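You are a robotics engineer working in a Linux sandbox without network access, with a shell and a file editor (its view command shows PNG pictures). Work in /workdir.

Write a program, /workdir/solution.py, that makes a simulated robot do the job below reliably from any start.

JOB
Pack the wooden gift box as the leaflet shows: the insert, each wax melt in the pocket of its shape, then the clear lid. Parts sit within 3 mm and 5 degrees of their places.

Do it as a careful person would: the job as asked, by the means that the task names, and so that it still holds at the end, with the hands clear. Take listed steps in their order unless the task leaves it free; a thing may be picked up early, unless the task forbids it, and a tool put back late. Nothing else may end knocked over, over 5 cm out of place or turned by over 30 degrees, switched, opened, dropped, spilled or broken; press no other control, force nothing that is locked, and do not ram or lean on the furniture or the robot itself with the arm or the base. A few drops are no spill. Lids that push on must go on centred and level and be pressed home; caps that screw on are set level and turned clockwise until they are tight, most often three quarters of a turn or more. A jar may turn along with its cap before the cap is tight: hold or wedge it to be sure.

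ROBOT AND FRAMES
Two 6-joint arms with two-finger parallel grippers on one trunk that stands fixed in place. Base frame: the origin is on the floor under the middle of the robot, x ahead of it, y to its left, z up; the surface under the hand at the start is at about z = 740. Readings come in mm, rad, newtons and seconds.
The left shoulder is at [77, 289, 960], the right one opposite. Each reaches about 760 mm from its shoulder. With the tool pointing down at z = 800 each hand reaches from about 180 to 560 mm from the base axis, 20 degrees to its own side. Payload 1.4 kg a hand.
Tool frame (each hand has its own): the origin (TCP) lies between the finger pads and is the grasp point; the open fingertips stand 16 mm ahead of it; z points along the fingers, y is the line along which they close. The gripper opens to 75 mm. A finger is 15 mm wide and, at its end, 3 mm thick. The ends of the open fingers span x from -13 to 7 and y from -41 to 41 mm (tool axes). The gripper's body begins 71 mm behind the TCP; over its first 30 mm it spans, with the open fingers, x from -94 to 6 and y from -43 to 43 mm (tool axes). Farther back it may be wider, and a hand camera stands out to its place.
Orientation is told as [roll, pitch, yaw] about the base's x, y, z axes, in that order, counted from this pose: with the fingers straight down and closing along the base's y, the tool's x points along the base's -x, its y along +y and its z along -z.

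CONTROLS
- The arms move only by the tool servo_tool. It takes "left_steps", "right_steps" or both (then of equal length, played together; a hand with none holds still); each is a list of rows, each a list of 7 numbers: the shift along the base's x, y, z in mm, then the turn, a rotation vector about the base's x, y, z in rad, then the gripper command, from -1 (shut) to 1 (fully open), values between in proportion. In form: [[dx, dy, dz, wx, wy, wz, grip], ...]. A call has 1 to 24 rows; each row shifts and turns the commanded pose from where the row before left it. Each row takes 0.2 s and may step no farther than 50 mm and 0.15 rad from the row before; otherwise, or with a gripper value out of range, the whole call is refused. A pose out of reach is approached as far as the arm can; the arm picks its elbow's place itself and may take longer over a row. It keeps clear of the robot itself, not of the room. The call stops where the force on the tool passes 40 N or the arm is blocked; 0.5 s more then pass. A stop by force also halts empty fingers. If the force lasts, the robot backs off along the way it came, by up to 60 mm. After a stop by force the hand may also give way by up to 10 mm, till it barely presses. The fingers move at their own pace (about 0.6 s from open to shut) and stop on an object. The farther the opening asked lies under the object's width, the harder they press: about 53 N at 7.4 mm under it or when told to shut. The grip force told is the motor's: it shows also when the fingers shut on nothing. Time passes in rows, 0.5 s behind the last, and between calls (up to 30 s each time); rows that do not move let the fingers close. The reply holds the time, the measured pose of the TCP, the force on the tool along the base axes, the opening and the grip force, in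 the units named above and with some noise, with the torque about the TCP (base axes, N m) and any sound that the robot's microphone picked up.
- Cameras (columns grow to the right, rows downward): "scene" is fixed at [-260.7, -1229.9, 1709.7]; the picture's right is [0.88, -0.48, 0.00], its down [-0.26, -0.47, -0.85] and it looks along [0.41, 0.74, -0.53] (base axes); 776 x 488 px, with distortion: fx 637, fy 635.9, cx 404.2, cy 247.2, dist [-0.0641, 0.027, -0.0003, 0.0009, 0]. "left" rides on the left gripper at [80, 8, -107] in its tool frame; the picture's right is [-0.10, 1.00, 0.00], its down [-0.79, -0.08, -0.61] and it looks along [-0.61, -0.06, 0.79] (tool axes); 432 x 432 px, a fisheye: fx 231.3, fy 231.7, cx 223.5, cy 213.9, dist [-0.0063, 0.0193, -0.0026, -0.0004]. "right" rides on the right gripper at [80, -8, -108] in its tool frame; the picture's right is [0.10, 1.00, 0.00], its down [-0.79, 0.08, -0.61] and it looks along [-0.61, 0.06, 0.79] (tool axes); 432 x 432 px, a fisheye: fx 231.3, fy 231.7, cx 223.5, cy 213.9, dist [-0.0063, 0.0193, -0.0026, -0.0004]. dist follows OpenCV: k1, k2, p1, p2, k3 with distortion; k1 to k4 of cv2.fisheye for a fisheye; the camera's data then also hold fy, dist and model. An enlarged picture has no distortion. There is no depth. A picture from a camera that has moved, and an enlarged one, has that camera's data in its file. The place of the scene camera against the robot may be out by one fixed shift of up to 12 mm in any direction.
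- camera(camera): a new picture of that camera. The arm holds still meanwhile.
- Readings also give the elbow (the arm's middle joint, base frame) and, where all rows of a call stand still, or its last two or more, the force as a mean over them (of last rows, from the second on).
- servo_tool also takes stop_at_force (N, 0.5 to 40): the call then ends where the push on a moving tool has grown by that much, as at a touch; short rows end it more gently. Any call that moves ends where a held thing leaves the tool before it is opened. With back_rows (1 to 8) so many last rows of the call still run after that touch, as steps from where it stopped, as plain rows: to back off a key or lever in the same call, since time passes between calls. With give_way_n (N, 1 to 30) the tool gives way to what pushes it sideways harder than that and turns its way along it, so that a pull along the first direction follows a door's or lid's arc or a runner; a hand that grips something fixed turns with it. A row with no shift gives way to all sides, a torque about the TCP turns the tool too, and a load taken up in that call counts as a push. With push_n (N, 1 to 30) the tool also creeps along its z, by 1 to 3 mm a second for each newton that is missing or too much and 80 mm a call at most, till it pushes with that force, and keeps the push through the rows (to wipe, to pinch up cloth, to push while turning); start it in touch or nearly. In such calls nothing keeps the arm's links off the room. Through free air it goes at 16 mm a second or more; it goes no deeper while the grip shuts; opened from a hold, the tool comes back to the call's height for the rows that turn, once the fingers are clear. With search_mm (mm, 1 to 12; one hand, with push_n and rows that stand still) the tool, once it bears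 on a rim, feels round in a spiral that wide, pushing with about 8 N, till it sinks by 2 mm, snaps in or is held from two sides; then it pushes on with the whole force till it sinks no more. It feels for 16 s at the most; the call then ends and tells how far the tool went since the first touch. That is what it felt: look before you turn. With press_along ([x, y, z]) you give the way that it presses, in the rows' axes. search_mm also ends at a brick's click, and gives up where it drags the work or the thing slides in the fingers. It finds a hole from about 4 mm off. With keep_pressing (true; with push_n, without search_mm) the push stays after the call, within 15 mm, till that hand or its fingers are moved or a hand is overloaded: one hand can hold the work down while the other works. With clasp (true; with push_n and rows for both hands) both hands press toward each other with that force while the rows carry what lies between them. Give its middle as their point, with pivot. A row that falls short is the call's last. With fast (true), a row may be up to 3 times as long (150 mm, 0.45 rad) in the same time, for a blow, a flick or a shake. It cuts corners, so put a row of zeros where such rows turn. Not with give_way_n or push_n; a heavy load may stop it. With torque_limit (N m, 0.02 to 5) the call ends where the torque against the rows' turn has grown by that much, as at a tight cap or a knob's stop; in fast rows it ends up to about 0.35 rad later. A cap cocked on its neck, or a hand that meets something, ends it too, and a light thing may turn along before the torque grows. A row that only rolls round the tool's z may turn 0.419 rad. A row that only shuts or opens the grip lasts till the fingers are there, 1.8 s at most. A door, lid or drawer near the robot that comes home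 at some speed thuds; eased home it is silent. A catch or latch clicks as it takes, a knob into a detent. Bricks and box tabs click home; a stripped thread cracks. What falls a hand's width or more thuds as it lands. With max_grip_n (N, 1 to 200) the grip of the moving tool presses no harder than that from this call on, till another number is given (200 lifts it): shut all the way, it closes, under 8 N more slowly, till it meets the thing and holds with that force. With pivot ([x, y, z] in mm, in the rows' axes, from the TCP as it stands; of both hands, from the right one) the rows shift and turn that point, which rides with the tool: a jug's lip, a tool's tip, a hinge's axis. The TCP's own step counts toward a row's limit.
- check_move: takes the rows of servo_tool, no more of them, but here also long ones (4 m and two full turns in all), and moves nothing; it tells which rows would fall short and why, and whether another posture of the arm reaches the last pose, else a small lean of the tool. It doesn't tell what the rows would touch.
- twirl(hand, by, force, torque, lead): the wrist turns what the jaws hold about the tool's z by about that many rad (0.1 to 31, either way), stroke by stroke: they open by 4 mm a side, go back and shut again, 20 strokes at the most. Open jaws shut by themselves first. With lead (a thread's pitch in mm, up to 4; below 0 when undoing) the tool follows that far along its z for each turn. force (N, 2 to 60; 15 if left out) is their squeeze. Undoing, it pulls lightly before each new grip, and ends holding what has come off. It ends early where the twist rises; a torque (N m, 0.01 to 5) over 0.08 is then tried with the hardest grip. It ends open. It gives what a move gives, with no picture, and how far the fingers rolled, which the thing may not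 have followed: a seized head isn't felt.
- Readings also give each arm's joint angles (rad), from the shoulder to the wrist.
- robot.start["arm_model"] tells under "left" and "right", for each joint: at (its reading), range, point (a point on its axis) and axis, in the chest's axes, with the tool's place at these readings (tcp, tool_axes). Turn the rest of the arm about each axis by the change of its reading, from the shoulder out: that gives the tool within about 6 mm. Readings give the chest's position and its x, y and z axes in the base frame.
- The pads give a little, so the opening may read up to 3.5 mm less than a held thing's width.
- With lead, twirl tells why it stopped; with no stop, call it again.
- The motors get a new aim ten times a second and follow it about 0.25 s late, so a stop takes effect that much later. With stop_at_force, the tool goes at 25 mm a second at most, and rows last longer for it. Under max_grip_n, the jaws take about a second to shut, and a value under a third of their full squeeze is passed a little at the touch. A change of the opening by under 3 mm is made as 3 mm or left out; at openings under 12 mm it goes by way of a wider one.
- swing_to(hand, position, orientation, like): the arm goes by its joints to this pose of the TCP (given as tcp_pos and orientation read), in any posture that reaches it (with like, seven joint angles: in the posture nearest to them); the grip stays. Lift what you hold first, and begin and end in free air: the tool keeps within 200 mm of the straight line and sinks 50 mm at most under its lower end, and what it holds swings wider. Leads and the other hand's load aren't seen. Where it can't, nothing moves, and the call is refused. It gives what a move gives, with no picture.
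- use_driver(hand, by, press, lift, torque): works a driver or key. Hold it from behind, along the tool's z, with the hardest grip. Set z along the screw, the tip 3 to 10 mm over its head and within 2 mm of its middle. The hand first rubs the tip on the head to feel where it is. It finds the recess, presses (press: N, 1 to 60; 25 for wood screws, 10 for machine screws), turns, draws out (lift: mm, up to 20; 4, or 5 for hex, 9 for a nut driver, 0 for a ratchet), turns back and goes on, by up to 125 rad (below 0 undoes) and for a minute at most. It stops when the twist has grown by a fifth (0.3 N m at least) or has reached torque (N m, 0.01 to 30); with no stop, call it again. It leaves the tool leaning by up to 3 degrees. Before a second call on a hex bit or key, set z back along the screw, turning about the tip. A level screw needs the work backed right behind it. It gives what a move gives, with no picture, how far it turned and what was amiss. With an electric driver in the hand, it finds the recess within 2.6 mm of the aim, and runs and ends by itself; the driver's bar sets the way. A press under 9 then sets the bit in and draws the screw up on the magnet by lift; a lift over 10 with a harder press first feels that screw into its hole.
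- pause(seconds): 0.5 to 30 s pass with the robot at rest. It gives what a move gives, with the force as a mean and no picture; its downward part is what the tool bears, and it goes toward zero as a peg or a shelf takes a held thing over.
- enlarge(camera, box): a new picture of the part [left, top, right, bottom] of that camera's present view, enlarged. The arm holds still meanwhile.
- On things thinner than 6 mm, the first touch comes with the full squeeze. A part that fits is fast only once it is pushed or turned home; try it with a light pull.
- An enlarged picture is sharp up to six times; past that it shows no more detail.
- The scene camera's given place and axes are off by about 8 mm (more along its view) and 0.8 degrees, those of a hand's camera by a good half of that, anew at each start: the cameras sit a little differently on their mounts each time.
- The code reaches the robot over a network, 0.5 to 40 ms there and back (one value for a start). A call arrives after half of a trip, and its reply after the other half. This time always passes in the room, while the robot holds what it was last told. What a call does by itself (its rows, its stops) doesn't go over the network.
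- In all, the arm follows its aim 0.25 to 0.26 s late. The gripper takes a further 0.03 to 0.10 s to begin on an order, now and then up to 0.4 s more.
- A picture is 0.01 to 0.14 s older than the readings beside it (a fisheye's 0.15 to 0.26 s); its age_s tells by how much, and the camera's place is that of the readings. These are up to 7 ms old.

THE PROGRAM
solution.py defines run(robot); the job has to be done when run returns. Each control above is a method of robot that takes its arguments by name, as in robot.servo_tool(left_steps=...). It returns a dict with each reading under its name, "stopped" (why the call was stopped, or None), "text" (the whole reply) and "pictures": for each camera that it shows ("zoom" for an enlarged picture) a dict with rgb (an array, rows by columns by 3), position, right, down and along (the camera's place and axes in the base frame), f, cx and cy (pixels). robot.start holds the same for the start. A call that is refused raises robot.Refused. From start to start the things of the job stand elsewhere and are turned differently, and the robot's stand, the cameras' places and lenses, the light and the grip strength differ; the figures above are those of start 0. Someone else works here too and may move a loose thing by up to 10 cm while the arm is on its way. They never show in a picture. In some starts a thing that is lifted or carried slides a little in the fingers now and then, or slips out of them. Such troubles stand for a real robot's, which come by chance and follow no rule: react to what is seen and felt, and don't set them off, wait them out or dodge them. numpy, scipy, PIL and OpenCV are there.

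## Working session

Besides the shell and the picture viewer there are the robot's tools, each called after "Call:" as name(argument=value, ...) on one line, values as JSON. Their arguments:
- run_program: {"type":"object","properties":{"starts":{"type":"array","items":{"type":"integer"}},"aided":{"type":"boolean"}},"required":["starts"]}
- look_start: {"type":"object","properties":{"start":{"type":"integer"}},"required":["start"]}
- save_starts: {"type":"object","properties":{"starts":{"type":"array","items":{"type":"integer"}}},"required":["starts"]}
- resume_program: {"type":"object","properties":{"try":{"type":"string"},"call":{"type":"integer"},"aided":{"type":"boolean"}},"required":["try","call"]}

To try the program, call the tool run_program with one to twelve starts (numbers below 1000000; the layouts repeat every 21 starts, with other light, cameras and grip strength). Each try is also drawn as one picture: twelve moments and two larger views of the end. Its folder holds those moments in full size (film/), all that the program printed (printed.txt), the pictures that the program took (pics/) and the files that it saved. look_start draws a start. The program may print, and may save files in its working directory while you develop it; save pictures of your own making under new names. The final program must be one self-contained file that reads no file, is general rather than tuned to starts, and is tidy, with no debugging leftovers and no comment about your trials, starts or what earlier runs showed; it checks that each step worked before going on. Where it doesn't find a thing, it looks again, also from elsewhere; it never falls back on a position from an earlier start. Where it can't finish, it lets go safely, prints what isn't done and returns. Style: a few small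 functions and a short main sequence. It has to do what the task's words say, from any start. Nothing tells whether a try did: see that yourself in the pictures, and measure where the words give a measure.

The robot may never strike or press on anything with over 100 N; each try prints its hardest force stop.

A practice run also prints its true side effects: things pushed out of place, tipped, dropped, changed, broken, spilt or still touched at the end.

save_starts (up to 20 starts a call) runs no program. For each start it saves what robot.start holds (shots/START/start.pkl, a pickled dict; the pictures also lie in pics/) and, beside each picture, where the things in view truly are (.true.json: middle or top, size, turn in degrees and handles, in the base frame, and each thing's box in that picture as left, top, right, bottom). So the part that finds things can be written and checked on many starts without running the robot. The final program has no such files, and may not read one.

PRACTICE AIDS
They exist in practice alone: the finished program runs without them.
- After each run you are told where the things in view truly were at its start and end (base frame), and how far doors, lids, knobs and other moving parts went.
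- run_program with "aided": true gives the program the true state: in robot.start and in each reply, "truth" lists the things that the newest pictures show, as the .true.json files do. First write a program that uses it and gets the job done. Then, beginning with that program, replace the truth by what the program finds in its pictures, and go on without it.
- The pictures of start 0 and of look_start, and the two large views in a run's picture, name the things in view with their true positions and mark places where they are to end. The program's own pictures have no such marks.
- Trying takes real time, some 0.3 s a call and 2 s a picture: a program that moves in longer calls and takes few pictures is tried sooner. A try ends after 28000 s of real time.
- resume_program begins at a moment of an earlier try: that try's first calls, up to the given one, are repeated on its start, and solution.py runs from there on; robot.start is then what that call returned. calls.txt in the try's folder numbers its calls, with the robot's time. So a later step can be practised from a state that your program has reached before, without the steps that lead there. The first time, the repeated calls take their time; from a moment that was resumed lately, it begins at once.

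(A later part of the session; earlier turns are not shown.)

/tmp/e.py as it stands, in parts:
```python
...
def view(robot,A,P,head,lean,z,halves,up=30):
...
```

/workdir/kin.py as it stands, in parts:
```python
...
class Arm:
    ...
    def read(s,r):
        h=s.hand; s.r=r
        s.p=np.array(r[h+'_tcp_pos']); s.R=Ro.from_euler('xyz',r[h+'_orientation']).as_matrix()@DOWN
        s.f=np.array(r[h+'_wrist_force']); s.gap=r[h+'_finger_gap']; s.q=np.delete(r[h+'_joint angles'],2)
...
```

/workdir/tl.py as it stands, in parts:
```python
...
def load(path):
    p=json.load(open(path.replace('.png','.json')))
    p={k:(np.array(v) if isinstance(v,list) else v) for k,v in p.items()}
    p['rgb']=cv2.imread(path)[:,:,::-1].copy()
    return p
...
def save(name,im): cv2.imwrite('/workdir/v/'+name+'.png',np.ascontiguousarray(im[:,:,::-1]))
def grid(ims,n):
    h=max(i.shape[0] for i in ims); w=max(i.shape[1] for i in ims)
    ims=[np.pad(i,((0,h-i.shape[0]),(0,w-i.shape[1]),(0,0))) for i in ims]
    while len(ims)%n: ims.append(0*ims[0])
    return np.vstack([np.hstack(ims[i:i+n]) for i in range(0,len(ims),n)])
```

View /workdir/v/a.png

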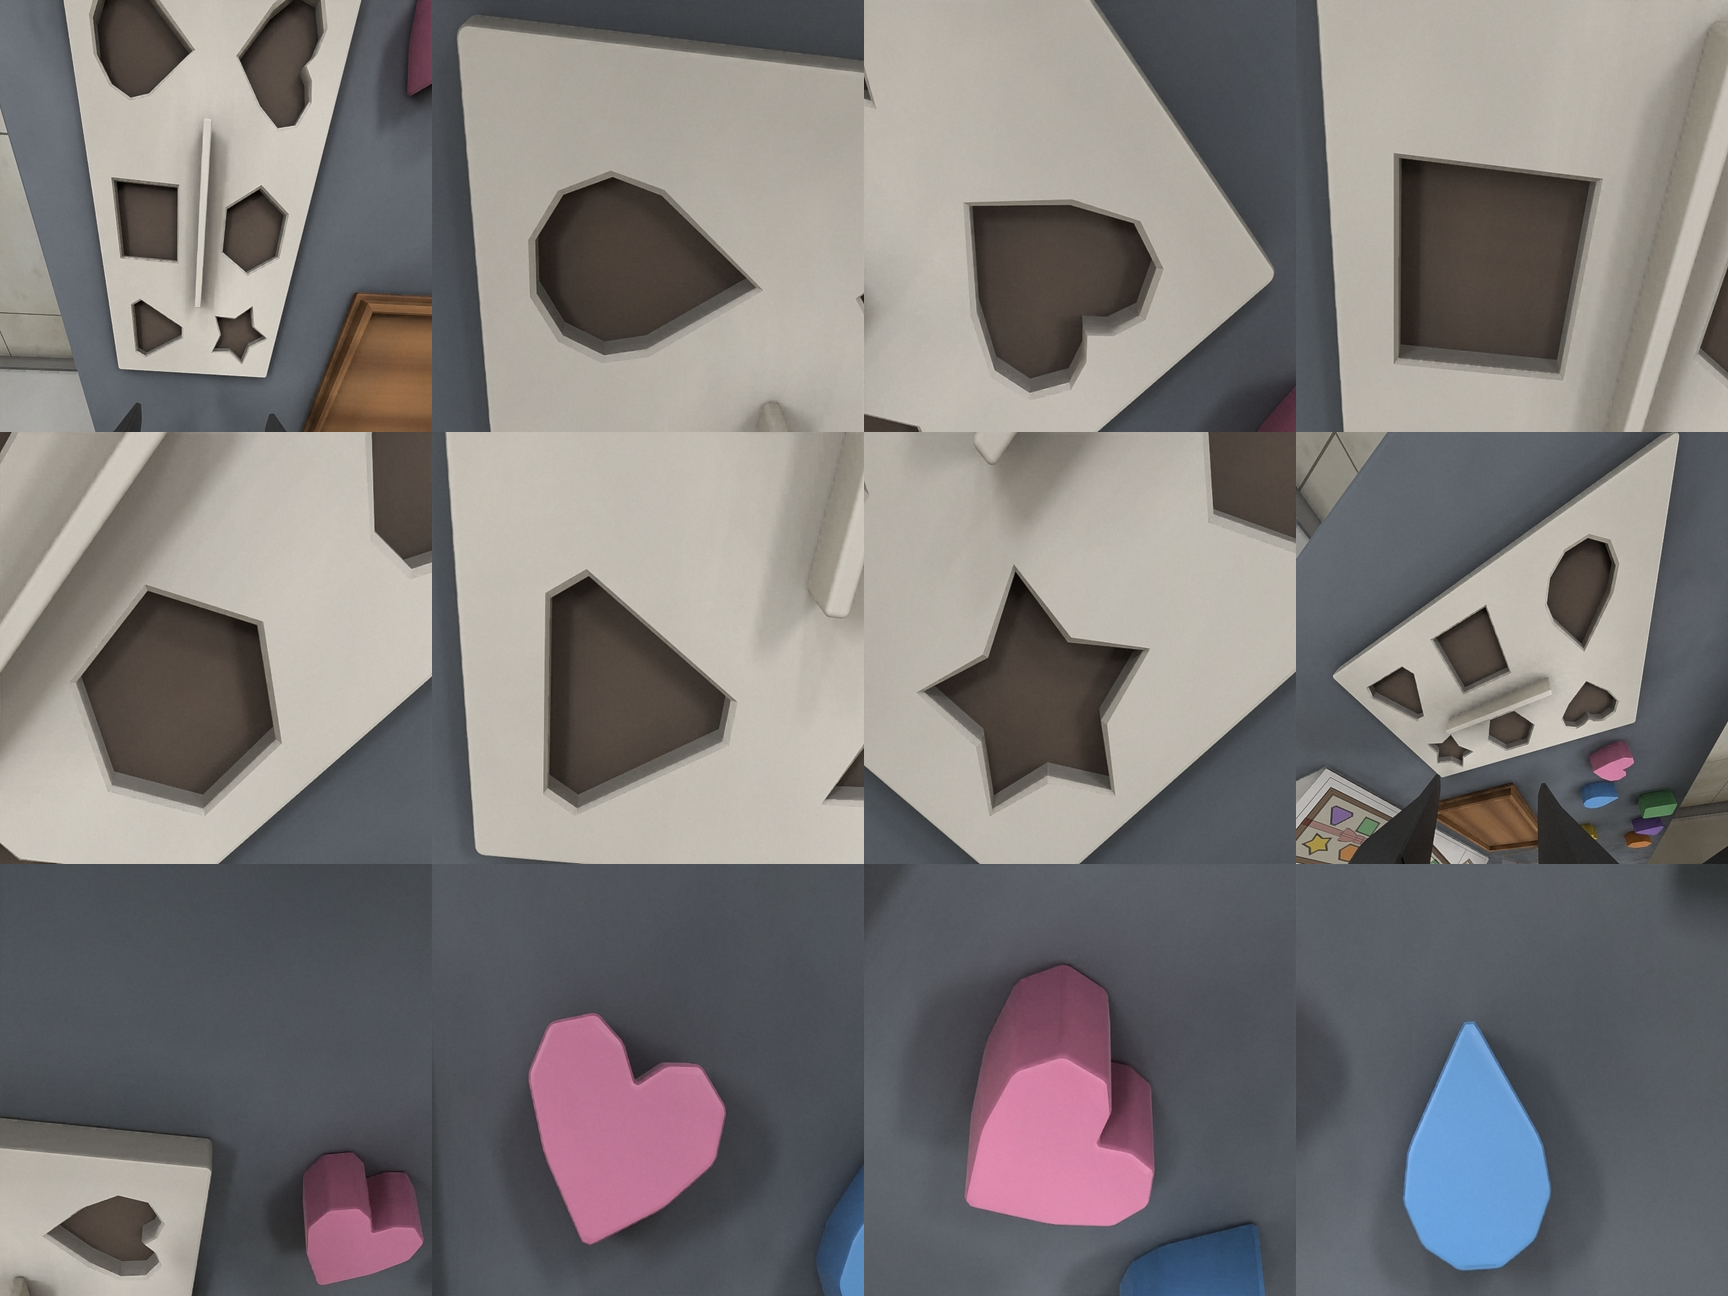

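View /workdir/v/b.png

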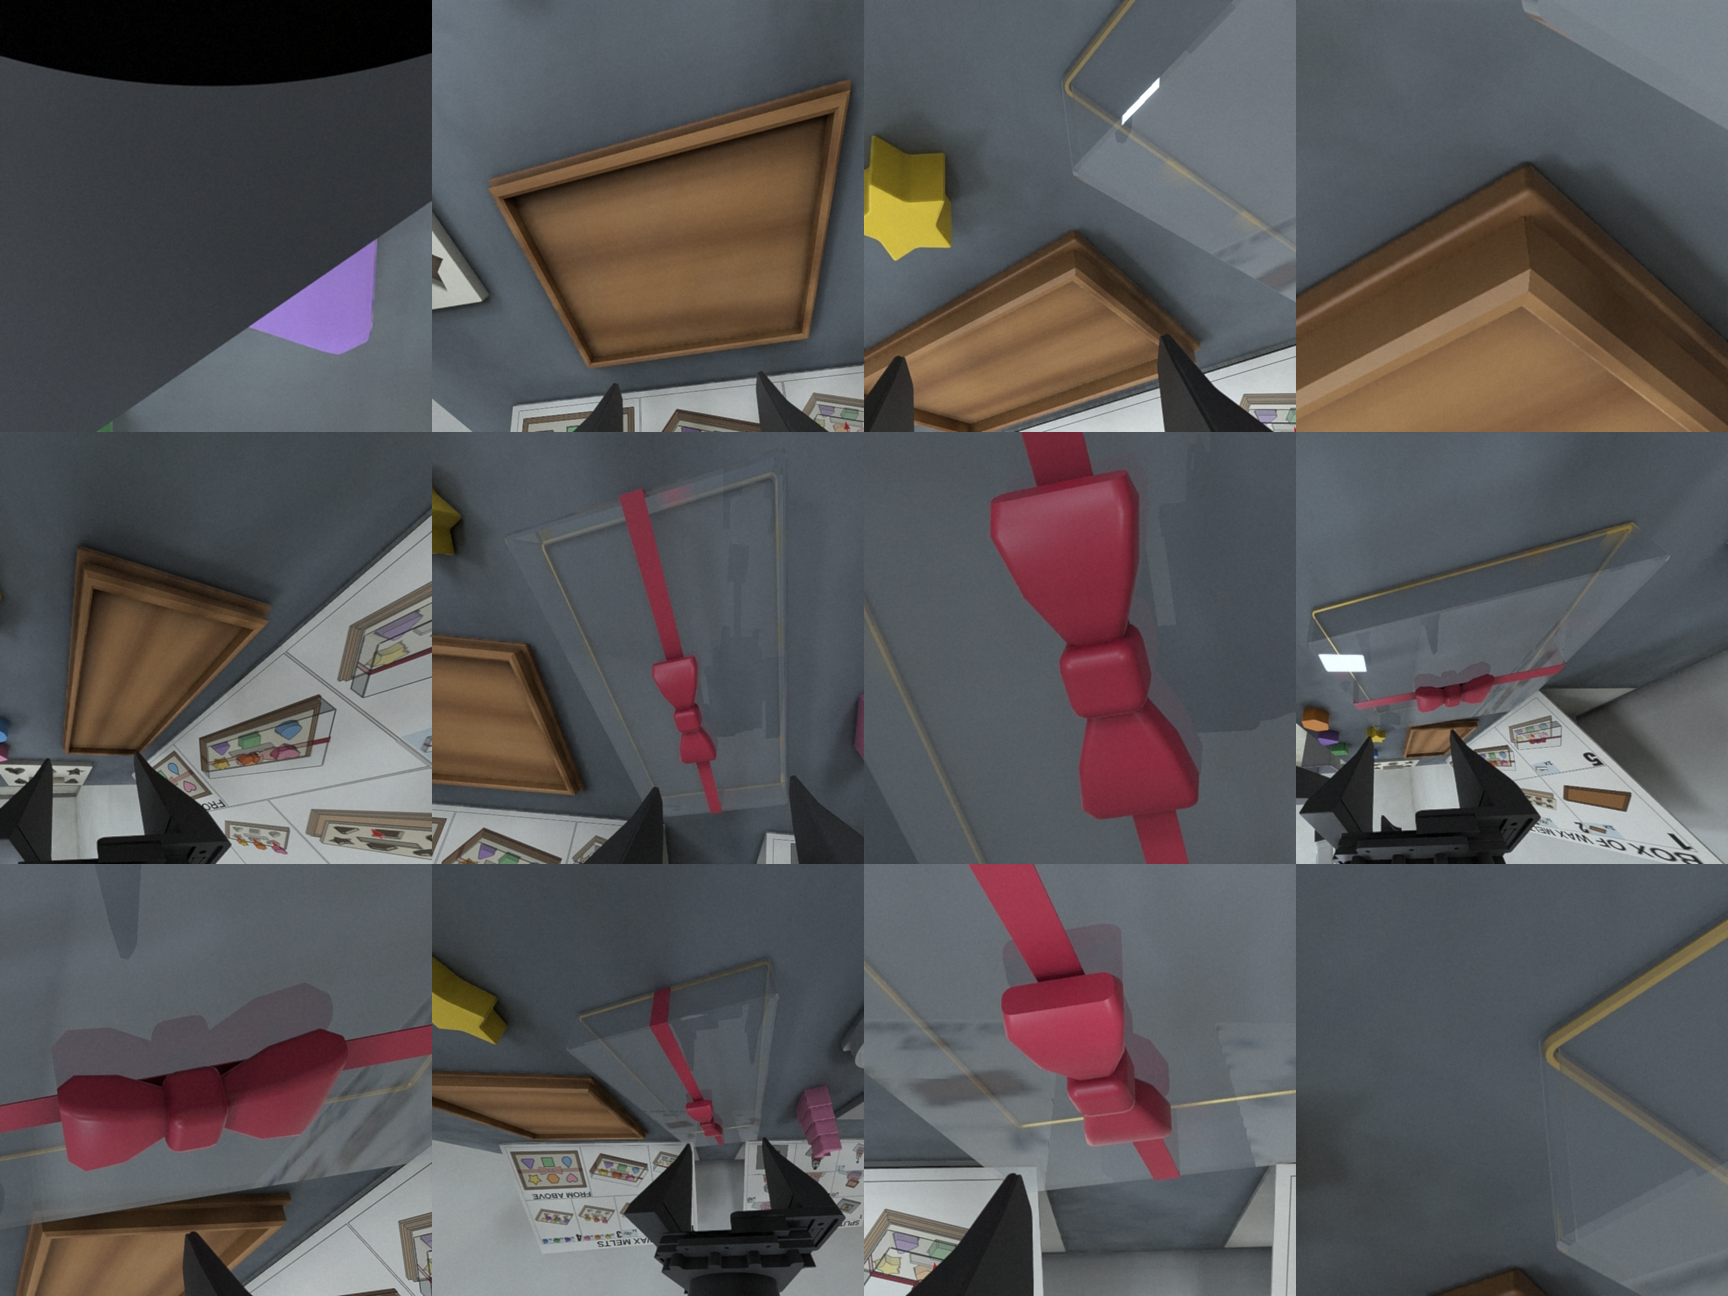

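```bash
cd /workdir; mkdir -p src; cat > src/geom.py <<'E'
import itertools

import cv2
import numpy as np
from scipy.spatial.transform import Rotation

# ---------------------------------------------------------------- geometry (mm; poses are 4 x 4)


def unit(v):
    return v / (np.linalg.norm(v, axis=-1, keepdims=True) + 1e-12)


def pose(at=(0, 0, 0), turn=(0, 0, 0)):
    T = np.eye(4)
    T[:3, :3], T[:3, 3] = Rotation.from_rotvec(turn).as_matrix(), at
    return T


def shift(x=0, y=0, z=0):
    return pose((x, y, z))


def spin(x=0, y=0, z=0):
    return pose(turn=np.radians([x, y, z]))


def inv(T):
    return np.linalg.inv(T)


def apply(T, points):
    return np.asarray(points, float) @ T[:3, :3].T + T[:3, 3]


def rotvec(T):
    return Rotation.from_matrix(T[:3, :3]).as_rotvec()


def angle(T):
    return np.degrees(np.linalg.norm(rotvec(T)))


def yaw_of(T):
    return np.degrees(np.arctan2(T[1, 0], T[0, 0]))


def tilt_of(T):
    return np.degrees(np.arccos(np.clip(T[2, 2], -1, 1)))


def wrap(degrees, period=360):
    return (degrees + period / 2) % period - period / 2


def at_height(points, z):
    return np.c_[points, np.full(len(points), z)]


def rectangle(x, y):
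    return np.array([[x, -y], [x, y], [-x, y], [-x, -y]], float)


def regular(n, *radii, start=90):
    a = np.radians(start + np.arange(n * len(radii)) * 360 / (n * len(radii)))
    return np.c_[np.cos(a), np.sin(a)] * np.tile(radii, n)[:, None]


def mirrored(half):
    """The outline whose right half is given from the bottom up."""
    return np.array(list(half) + [(-x, y) for x, y in half[::-1] if x], float)


def outward(outline):
    return unit(np.roll(outline, -1, 0) - outline) @ [[0, -1], [1, 0]]


def grown(outline, by):
    n = outward(outline)
    m = np.roll(n, 1, 0)
    return outline + by * (n + m) / (1 + (n * m).sum(1))[:, None]
E
cat > src/fit.py <<'E'


# ---------------------------------------------------------------- edge models and fitting them to a picture


class Model:
    """The edges of a part. A row holds both ends, both faces' normals, the rounding and a colour step."""

    def __init__(self):
        self.edges, self.walls = np.zeros((0, 17)), np.zeros((0, 6))

    def add(self, a, b, first, second, rounding=0, step=(0, 0, 0), crease=0):
        """Step is the way the colour changes on entering the first face; crease weighs an edge seen from both sides."""
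        parts = [np.broadcast_to(v, (len(a), k)) for v, k in zip((a, b, first, second, rounding, step, crease), (3, 3, 3, 3, 1, 3, 1))]
        self.edges = np.r_[self.edges, np.concatenate(parts, 1)]

    def ring(self, outline, z, first, second, **rest):
        """Level edges; the faces are given by their slope, 0 facing up, 90 outward and -90 inward."""
        n = at_height(outward(outline), 0)
        faces = [n * np.sin(s) + [0, 0, np.cos(s)] for s in np.radians([first, second])]
        a = at_height(outline, z)
        self.add(a, np.roll(a, -1, 0), *faces, **rest)

    def wall(self, outline, low, high):
        self.walls = np.r_[self.walls, np.c_[outline, np.roll(outline, -1, 0), np.tile([low, high], (len(outline), 1))]]

    def block(self, outline, low, high, rounding, step, crease=1, foot=True):
        core, n = grown(outline, -rounding), at_height(outward(outline), 0)
        self.ring(core, high - rounding, 0, 90, rounding=rounding, step=step, crease=crease)
        if foot:
            self.ring(core, low + rounding, 90, 180, rounding=rounding, step=step)
        convex = np.cross(np.roll(n, 1, 0), n)[:, 2] > 0
        self.add(at_height(core, low + 2)[convex], at_height(core, high - 2)[convex], n[convex], np.roll(n, 1, 0)[convex], rounding, step)
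        self.wall(core, low + rounding, high - rounding)

    def hides(self, points, eye):
        """Whether a wall stands between each point and the eye."""
        if not len(self.walls):
            return np.zeros(len(points), bool)
        ray = eye - points
        side, off = self.walls[:, 2:4] - self.walls[:, :2], self.walls[:, :2] - points[:, None, :2]
        det = ray[:, :1] * side[:, 1] - ray[:, 1:2] * side[:, 0] + 1e-9
        along = (off[..., 0] * side[:, 1] - off[..., 1] * side[:, 0]) / det
        across = (off[..., 0] * ray[:, 1:2] - off[..., 1] * ray[:, :1]) / det
        z = points[:, 2:] + along * ray[:, 2:]
        far = along * np.linalg.norm(ray, axis=1)[:, None] > 0.7
        return (far & (along < 1) & (across >= 0) & (across <= 1) & (z > self.walls[:, 4]) & (z < self.walls[:, 5])).any(1)

    def outline_at(self, index, share, eye):
        """Points of the edges as the eye sees them, the way out of the first face, and their weights."""
        e = self.edges[index]
        point, run = e[:, :3] + share[:, None] * (e[:, 3:6] - e[:, :3]), unit(e[:, 3:6] - e[:, :3])
        sight, first, second = unit(eye - point), e[:, 6:9], e[:, 9:12]
        a, b = (first * sight).sum(1), (second * sight).sum(1)
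        both = (a > 0) & (b > 0)
        out = unit(np.cross(run, sight))
        out *= np.sign((out * np.where(both[:, None], second - first, first + second)).sum(1))[:, None]
        point = point + e[:, 12:13] * np.where(both[:, None], unit(first + second), out)
        weight = np.where(both, np.abs(e[:, 16]) * (np.minimum(a, b) > 0.1), (e[:, 16] >= 0) * (np.maximum(a, b) > 0))
        return point, out, weight, both


class View:
    """An undistorted picture with the pose of its camera."""

    def __init__(self, picture, camera):
        self.rgb = picture["rgb"].astype(np.float32)
        self.f, self.centre = picture["f"], np.array([picture["cx"], picture["cy"]])
        self.camera, self.size = camera, np.array(self.rgb.shape[1::-1])
        self.blocked = (self.rgb.max(2) < 8).astype(np.uint8)
        self.blurred = {}

    def pixels(self, points):
        p = apply(inv(self.camera), points)
        return self.f * p[..., :2] / np.maximum(p[..., 2:], 1) + self.centre

    def rays(self, pixels):
        p = (np.atleast_2d(pixels) - self.centre) / self.f
        return unit(at_height(p, 1)) @ self.camera[:3, :3].T

    def colours(self, pixels, blur=0.7):
        if blur not in self.blurred:
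            self.blurred[blur] = cv2.GaussianBlur(self.rgb, (0, 0), blur)
        pixels = pixels.astype(np.float32)
        return cv2.remap(self.blurred[blur], pixels[..., 0], pixels[..., 1], cv2.INTER_LINEAR, borderMode=cv2.BORDER_REPLICATE)

    def shows(self, pixels, margin=4):
        x, y = np.clip(np.round(pixels), 0, self.size - 1).astype(int).T
        return ((pixels > margin) & (pixels < self.size - margin)).all(1) & (self.blocked[y, x] == 0)


def samples(view, model, T, others=(), spacing=5):
    """Visible points along the model's edges: where they lie, their pixels and normals, and what to expect there."""
    e, eye = model.edges, apply(inv(T), view.camera[:3, 3])
    ends = np.clip([view.pixels(apply(T, e[:, k:k + 3])) for k in (0, 3)], -3000, 3000)
    count = np.round(np.linalg.norm(ends[1] - ends[0], axis=1) / spacing).astype(int).clip(1, 200)
    index = np.repeat(np.arange(len(e)), count)
    share = (np.arange(len(index)) - np.repeat(np.cumsum(count) - count, count) + 0.5) / count[index]
    point, out, weight, both = model.outline_at(index, share, eye)
    world = apply(T, point)
    pixel = view.pixels(world)
    keep = (weight > 0) & view.shows(pixel) & (apply(inv(view.camera), world)[:, 2] > 20)
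    for other, U in [(model, T), *others]:
        keep[keep] = ~other.hides(apply(inv(U), world[keep]), apply(inv(U), view.camera[:3, 3]))
    index, share, point, out, weight, both, pixel = (v[keep] for v in (index, share, point, out, weight, both, pixel))
    normal = unit(view.pixels(apply(T, point + 0.1 * unit(e[index, 3:6] - e[index, :3]))) - pixel) @ [[0, -1], [1, 0]]
    normal *= np.sign(((view.pixels(apply(T, point + 0.1 * out)) - pixel) * normal).sum(1))[:, None]
    return dict(index=index, share=share, point=point, pixel=pixel, normal=normal, weight=weight, step=unit(e[index, 13:16]), both=both)


def response(change, step):
    """The strength of a colour change across an edge; nothing where it goes against the expected step."""
    size, agree = np.linalg.norm(change, axis=-1), -(change * step).sum(-1)
    return np.where(np.abs(step).sum(-1) > 0, np.minimum(size, 2 * agree).clip(0), size)


def find_edges(view, s, reach):
    """For each sample, how far off the picture's edge lies (pixels) and how much that can be trusted."""
    t = np.arange(-np.ceil(reach) - 1.5, np.ceil(reach) + 1.6, 0.5 if reach < 8 else 1)
    line = s["pixel"][:, None] + t[:, None] * s["normal"][:, None]
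    along = (s["normal"] @ [[0, -1], [1, 0]])[:, None]
    profile = sum(view.colours(line + k * along, 0.7 if reach < 8 else 1.2) for k in (-1.5, 0, 1.5)) / 3
    strength = response(np.gradient(profile, t, axis=1), s["step"][:, None])
    mid = strength[:, 1:-1]
    peak = (mid >= strength[:, :-2]) & (mid > strength[:, 2:])
    best = (peak * np.sqrt(mid) * np.exp(-(t[1:-1] / reach) ** 2)).argmax(1)
    row = np.arange(len(best))
    a, b, c = (strength[row, best + k] for k in range(3))
    offset = t[best + 1] + (t[1] - t[0]) * np.clip(0.5 * (a - c) / (a - 2 * b + c - 1e-6), -1, 1)
    contrast = b / (profile.mean((1, 2)) + 30)
    return offset, peak[row, best] * np.clip(contrast / 0.03 - 0.3, 0, 1)


def fit(view, model, T, slack, others=(), reaches=(12, 9, 6, 4, 3, 2, 2)):
    """Refine the pose T; slack is its expected error (about and along the model's axes). Also gives the share of edges found."""
    start, prior = T, 1 / np.r_[np.radians(slack[:3]), slack[3:]] ** 2
    found = 0
    for reach in reaches:
        s = samples(view, model, T, others)
        if len(s["point"]) < 12:
            return start, 0
        offset, trust = find_edges(view, s, reach)
        aim = s["pixel"] + offset[:, None] * s["normal"]
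        for _ in range(4):
            C = inv(view.camera) @ T
            p = apply(C, s["point"])
            miss = ((aim - view.pixels(apply(T, s["point"]))) * s["normal"]).sum(1)
            slope = np.c_[s["normal"], -(s["normal"] * p[:, :2]).sum(1) / p[:, 2]] * view.f / p[:, 2:] @ C[:3, :3]
            J = np.c_[np.cross(s["point"], slope), slope]
            w = s["weight"] * trust / (1 + (3 * miss / reach) ** 2) ** 2 / reach ** 2
            D = inv(start) @ T
            move = np.linalg.solve(J.T * w @ J + np.diag(prior), J.T * w @ miss - prior * np.r_[rotvec(D), D[:3, 3]])
            T = T @ pose(move[3:], move[:3])
        found = np.average((trust > 0.3) & (np.abs(miss) < 1.3), weights=s["weight"])
    return T, found


def slide(view, model, poses, reach, others=()):
    """The pose that matches best when each of the poses is slid across the picture by up to reach pixels."""
    blur = max(1.5, round(reach / 25))
    view.colours(np.zeros((1, 1, 2)), blur)
    image = view.blurred[blur]
    level = (image.mean(2, keepdims=True) + 30) / blur
    dy, dx = (g / level * (view.blocked == 0)[..., None] for g in np.gradient(image, axis=(0, 1)))
    span = np.arange(-reach, reach + 1, blur * 1.3)
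    moves = np.stack(np.meshgrid(span, span), -1).reshape(-1, 2)
    best = -1, poses[0]
    for T in poses:
        s = samples(view, model, T, others, 9)
        s = {k: v[::len(v) // 250 + 1] for k, v in s.items()}
        if len(s["point"]) < 12:
            continue
        x, y = np.clip(np.round(s["pixel"] + moves[:, None]), 0, view.size - 1).astype(int).transpose(2, 0, 1)
        change = dx[y, x] * s["normal"][:, :1] + dy[y, x] * s["normal"][:, 1:]
        score = np.minimum(response(change, s["step"]), 0.12) @ s["weight"] / s["weight"].sum()
        if score.max() > best[0]:
            middle = s["pixel"].mean(0)
            eye, (a, b) = view.camera[:3, 3], view.rays([middle, middle + moves[score.argmax()]])
            best = score.max(), pose(eye, np.cross(a, b)) @ pose(-eye) @ T
    return best[1]
E
cat > dev.py <<'E'
import json, glob, pickle, sys
import numpy as np, cv2
np.set_printoptions(precision=2,suppress=True,linewidth=200)
from tl import load, save, grid, proj
def src(*names):
    return '\n'.join(open(f'/workdir/src/{n}.py').read() for n in names)
def campose(p):
    from scipy.spatial.transform import Rotation
    T=np.eye(4); T[:3,:3]=Rotation.from_matrix(np.c_[p['right'],p['down'],p['along']]).as_matrix(); T[:3,3]=p['position']; return T
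def draw(G,view,items,k=2,reach=2):
    im=cv2.resize(view.rgb,None,fx=k,fy=k,interpolation=cv2.INTER_CUBIC).clip(0,255).astype(np.uint8)
    im[cv2.resize(view.blocked,None,fx=k,fy=k,interpolation=cv2.INTER_NEAREST)>0,2]=110
    for it in items:
        s=G['samples'](view,*it)
        if not len(s['pixel']): continue
        o,t=G['find_edges'](view,s,reach)
        for p,a,b in zip(s['pixel'],o,t):
            cv2.circle(im,tuple(int(v) for v in np.round(((p+.5)*k-.5)*16)),14,(0,255,0) if b>.3 and abs(a)<1.3 else (255,0,0),-1,cv2.LINE_AA,4)
    return im
E
cat > /tmp/ba.py <<'E'
import sys; sys.path.insert(0,'/workdir')
from dev import *
exec(src('geom','fit'))
from scipy.optimize import least_squares
def ba(build,par,free,obs,rounds=(4,3,2,2),rigid=None):
    """obs: list of [view, T]"""
    keys=[(k,i) for k in free for i in range(np.size(par[k])) if not(np.ndim(par[k])==2 and np.ravel(par[k])[i]==0)]
    def un(x):
        p={k:np.array(v,float) for k,v in par.items()}
        for (k,i),v in zip(keys,x): p[k].reshape(-1)[i]=v
        return p
    x=np.array([np.ravel(par[k])[i] for k,i in keys],float); x00=x.copy()
    for reach in rounds:
        m=build(un(x)); D=[]
        for v,T in obs:
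            s=samples(v,m,T); o,t=find_edges(v,s,reach); s['aim']=s['pixel']+o[:,None]*s['normal']; s['w']=t*s['weight']; D.append(s)
        def res(m,j,T):
            v=obs[j][0]; s=D[j]
            p=m.outline_at(s['index'],s['share'],apply(inv(T),v.camera[:3,3]))[0]
            return ((s['aim']-v.pixels(apply(T,p)))*s['normal']).sum(1)
        for it in range(3):
            m=build(un(x)); r0=[res(m,j,o[1]) for j,o in enumerate(obs)]; r=np.concatenate(r0); off=np.r_[0,np.cumsum([len(a) for a in r0])]
            J=np.zeros((len(r),len(x)+6*len(obs)))
            for i in range(len(x)):
                y=x.copy(); y[i]+=1e-3; mm=build(un(y)); J[:,i]=(np.concatenate([res(mm,j,o[1]) for j,o in enumerate(obs)])-r)/1e-3
            for j,o in enumerate(obs):
                for i in range(6):
                    d=np.zeros(6); d[i]=1e-4 if i<3 else 1e-3
                    J[off[j]:off[j+1],len(x)+6*j+i]=(res(m,j,o[1]@pose(d[3:],d[:3]))-r0[j])/d[i]
            J[np.abs(J)>3000]=0
            w=np.concatenate([s['w'] for s in D])/(1+(2.5*r/reach)**2)**2
            pr=np.r_[np.full(len(x),.3),np.tile([300,300,300,.01,.01,.01],len(obs))]
            H=J.T*w@J+np.diag(pr)
            d=-np.linalg.solve(H,J.T*w@r+pr*np.r_[x-x00,np.zeros(6*len(obs))]); x=x+d[:len(x)]
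            for j,o in enumerate(obs):
                e=d[len(x)+6*j:][:6]; o[1]=o[1]@pose(e[3:],e[:3])
    print('rms',np.sqrt(np.average(r**2,weights=w)),'inl',w.mean())
    return un(x)
def V(f):
    p=load(f); return View(p,campose(p))
def Z(run,n): return V(f'/workdir/runs/{run}/pics/{n:03d}_zoom.png')
E
cat > /tmp/ins.py <<'E'
exec(open('/tmp/ba.py').read())
W=(1,1,1)
par=dict(H=10,depth=7,ch=1.0,hc=2.5,r=1,rib=[40,2,28],px=62,py=32,
 heart=[(0,-19.9),(15,-5.2),(19.4,4.5),(17.7,14.8),(10.3,18.1),(4,16.5),(0,13.2)],hexagon=21.3,star=[22.9,12.3],
 drop=[(3.7,-20.2),(11.5,-15.5),(15.8,-4.3),(13.6,4),(0,24.6)],square=18.1,triangle=[(17,-14.6),(21.2,-7),(4.1,21.6)])
def outl(p):
    return dict(heart=(mirrored([tuple(v) for v in p['heart']]),-1,1),hexagon=(regular(6,p['hexagon'],start=0),0,1),star=(regular(5,*p['star']),1,1),
      drop=(mirrored([tuple(v) for v in p['drop']]),-1,-1),square=(rectangle(p['square'],p['square']),0,-1),triangle=(mirrored([tuple(v) for v in p['triangle']]),1,-1))
def build(p):
    m=Model(); H=p['H']
    m.block(rectangle(95,62),0,H,p['r'],W,.5)
    m.block(rectangle(*p['rib'][:2]),H-1,p['rib'][2],1,(0,0,0),.3,False)
    for o,i,j in outl(p).values():
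        o=o+[i*p['px'],j*p['py']]; low=grown(o,-p['ch'])
        m.ring(o,H,0,-70,step=W,crease=1)
        m.ring(low,H-p['hc'],-70,-90,step=W,crease=0)
        m.ring(low,H-p['depth'],-90,0,step=W,crease=-1)
        m.wall(low,H-p['depth'],H-p['hc']); m.wall(grown(o,.1),H-p['hc'],H)
    return m
m=build(par); obs=[]
L=[(Z('007_start9',n),(364,-195,-2)) for n in(7,12,18,24,29,35,41,47,52)]+[(Z('004_start19',3),(616,-217,2)),(Z('004_start8',3),(615,-217,-3)),(Z('004_start5',3),(576,-174,1)),(Z('003_start8',5),(615,-217,-3))]
L+=[(Z('006_start9',n),(364,-195,-2)) for n in(7,15)]
for v,(x,y,a) in L:
    T0=shift(x,y,740)@spin(z=a)
    T=slide(v,m,[T0],70); T,f=fit(v,m,T,(4,4,4,15,15,15),reaches=(20,15,12,9,6,4,3,3)); print(round(f,2),end=' '); obs.append([v,T])
p=ba(build,par,list(par),obs,(6,5,4,3,3,2,2))
for k,v in p.items(): print(k,np.round(v,2).tolist())
m=build(p); pickle.dump((p,obs),open('/tmp/ins.pkl','wb'))
save('a',grid([draw(globals(),obs[i][0],[(m,obs[i][1])])[:864,:864] for i in (1,2,6,7)],2))
E
time python3 /tmp/ins.py
```

```text
0.72 0.59 0.59 0.77 0.61 0.75 0.6 0.76 0.66 0.75 0.56 0.64 0.61 0.33 0.54 rms 0.25754949643282793 inl 0.6166591439348498
H 13.75
depth 9.93
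ch 0.03
hc 0.21
r -2.79
rib [40.32, 2.11, 30.51]
px 62.62
py 32.47
heart [[0.0, -19.53], [12.93, -6.62], [19.23, 3.98], [17.51, 12.89], [8.28, 18.01], [3.43, 16.57], [0.0, 13.12]]
hexagon 20.88
star [22.52, 12.96]
drop [[4.54, -19.22], [12.14, -13.99], [15.52, -5.27], [13.47, 3.74], [0.0, 24.14]]
square 17.82
triangle [[16.16, -14.57], [20.41, -7.17], [3.8, 21.66]]
real	0m12.207s
user	0m13.787s
sys	0m0.756s
```

View /workdir/v/a.png

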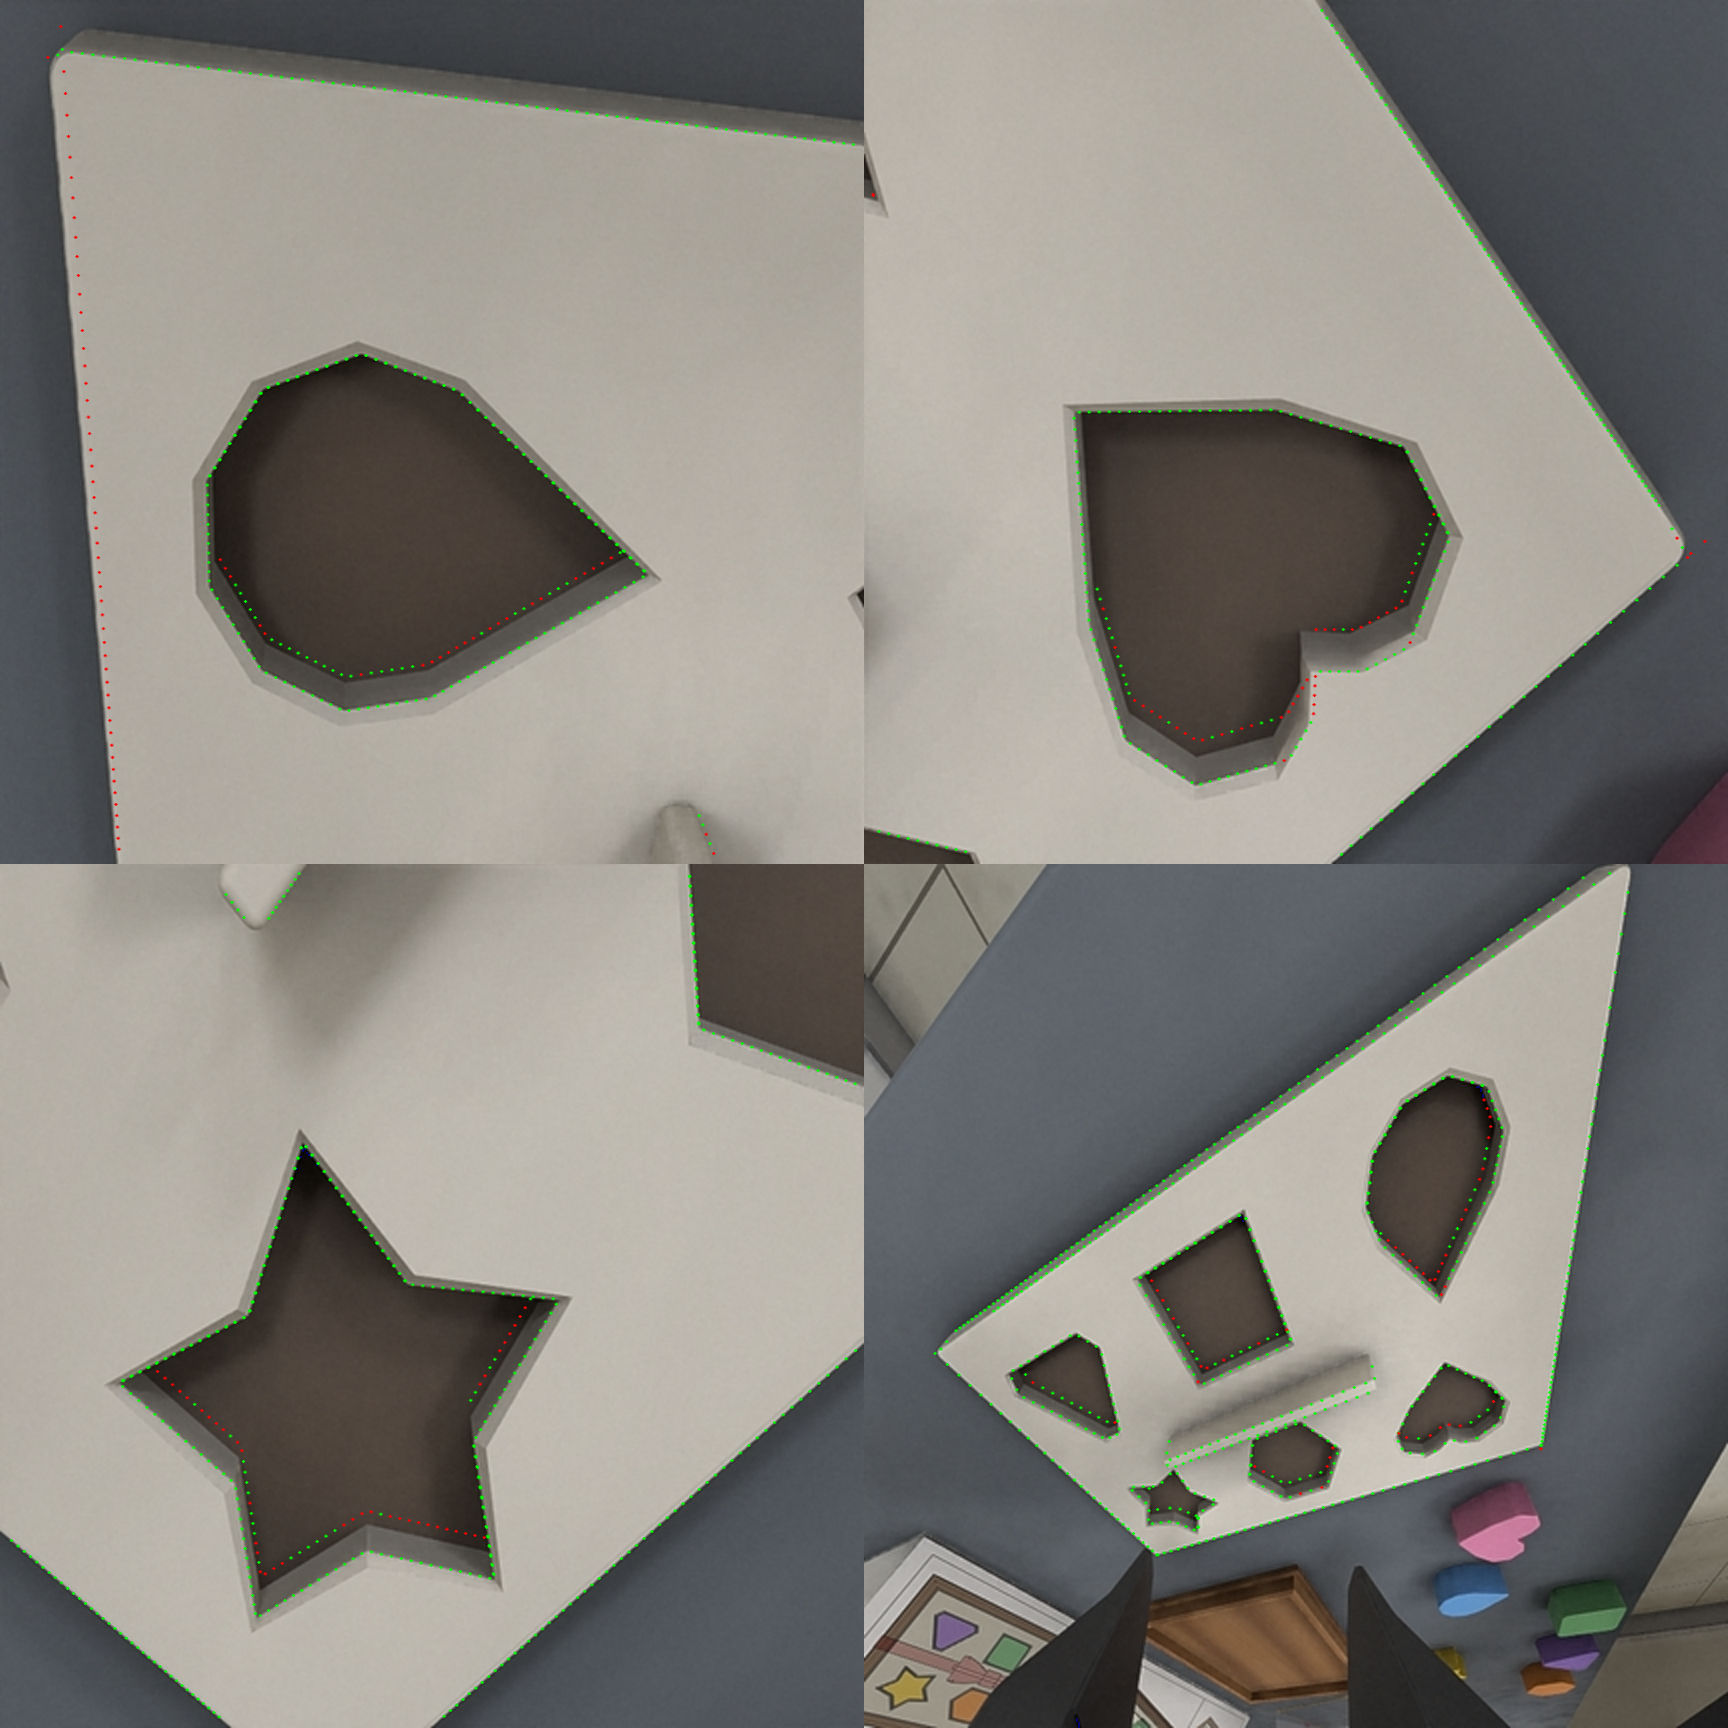

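```bash
cd /workdir; cat > /tmp/ins.py <<'E'
exec(open('/tmp/ba.py').read())
W=(1,1,1)
par=dict(H=11,depth=8,ch=0.8,hc=2,r=1,rib=[40,2,28],px=62,py=32,out=[95,62],
 heart=[(0,-19.3),(12.8,-6.6),(19,4),(17.3,12.8),(8.2,17.8),(3.4,16.4),(0,13)],hexagon=20.6,star=[22.3,12.8],
 drop=[(4.5,-19),(12,-13.9),(15.3,-5.2),(13.3,3.7),(0,23.9)],square=17.6,triangle=[(16,-14.4),(20.2,-7.1),(3.8,21.4)])
def outl(p):
    return dict(heart=(mirrored([tuple(v) for v in p['heart']]),-1,1),hexagon=(regular(6,p['hexagon'],start=0),0,1),star=(regular(5,*p['star']),1,1),
      drop=(mirrored([tuple(v) for v in p['drop']]),-1,-1),square=(rectangle(p['square'],p['square']),0,-1),triangle=(mirrored([tuple(v) for v in p['triangle']]),1,-1))
top=0
def build(p):
    m=Model(); H=p['H']
    m.block(rectangle(*p['out']),0,H,p['r'],W,.3,False)
    m.ring(rectangle(*p['out']),0,90,180,rounding=0,step=(0,0,0))
    m.block(rectangle(*p['rib'][:2]),H-1,p['rib'][2],1,(0,0,0),.3,False)
    sl=-np.degrees(np.arctan2(p['hc'],p['ch']))
    for o,i,j in outl(p).values():
        o=o+[i*p['px'],j*p['py']]; up=grown(o,p['ch'])
        m.ring(up,H,0,sl,step=W,crease=top)
        m.ring(o,H-p['hc'],sl,-90,step=W,crease=1)
        m.ring(o,H-p['depth'],-90,0,step=W,crease=-.5)
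        m.wall(o,H-p['depth'],H-p['hc']); m.wall(grown(up,.1),H-p['hc'],H)
    return m
m=build(par); obs=[]
L=[(Z('007_start9',n),(364,-195,-2)) for n in(7,12,18,24,29,35,41,47,52)]+[(Z('004_start19',3),(616,-217,2)),(Z('004_start8',3),(615,-217,-3)),(Z('004_start5',3),(576,-174,1)),(Z('003_start8',5),(615,-217,-3))]
for v,(x,y,a) in L:
    T0=shift(x,y,740)@spin(z=a)
    T=slide(v,m,[T0],70); T,f=fit(v,m,T,(4,4,4,15,15,15),reaches=(20,15,12,9,6,4,3,3)); print(round(f,2),end=' '); obs.append([v,T])
p=ba(build,par,[k for k in par if k not in('r','out','ch','hc')],obs,(8,6,5,4,3))
top=.5
p=ba(build,p,[k for k in par if k not in('px',)],obs,(2.5,2,2,1.5,1.5,1.5))
for k,v in p.items(): print(k,np.round(v,2).tolist())
m=build(p); pickle.dump((p,obs),open('/tmp/ins.pkl','wb'))
save('a',grid([draw(globals(),obs[i][0],[(m,obs[i][1])])[100:800,:800] for i in (1,2,8,12)],2))
E
time python3 /tmp/ins.py
```

```text
0.84 0.73 0.77 0.73 0.78 0.85 0.8 0.85 0.86 0.88 0.79 0.85 0.81 rms 0.3256265093255848 inl 0.6602312992841
rms 0.1825877800282718 inl 0.5285814845405281
H 11.0
depth 11.58
ch 0.86
hc 1.28
r 1.06
rib [40.11, 2.08, 26.65]
px 62.12
py 32.07
out [95.2, 62.11]
heart [[0.0, -19.36], [12.7, -6.7], [19.07, 3.88], [17.43, 12.69], [8.05, 18.05], [3.5, 16.54], [0.0, 12.91]]
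hexagon 20.65
star [22.29, 12.91]
drop [[4.6, -18.84], [12.15, -13.69], [15.49, -5.16], [13.46, 3.71], [0.0, 23.69]]
square 17.52
triangle [[16.61, -13.79], [20.31, -7.36], [3.76, 21.33]]
real	0m12.214s
user	0m15.644s
sys	0m0.296s
```

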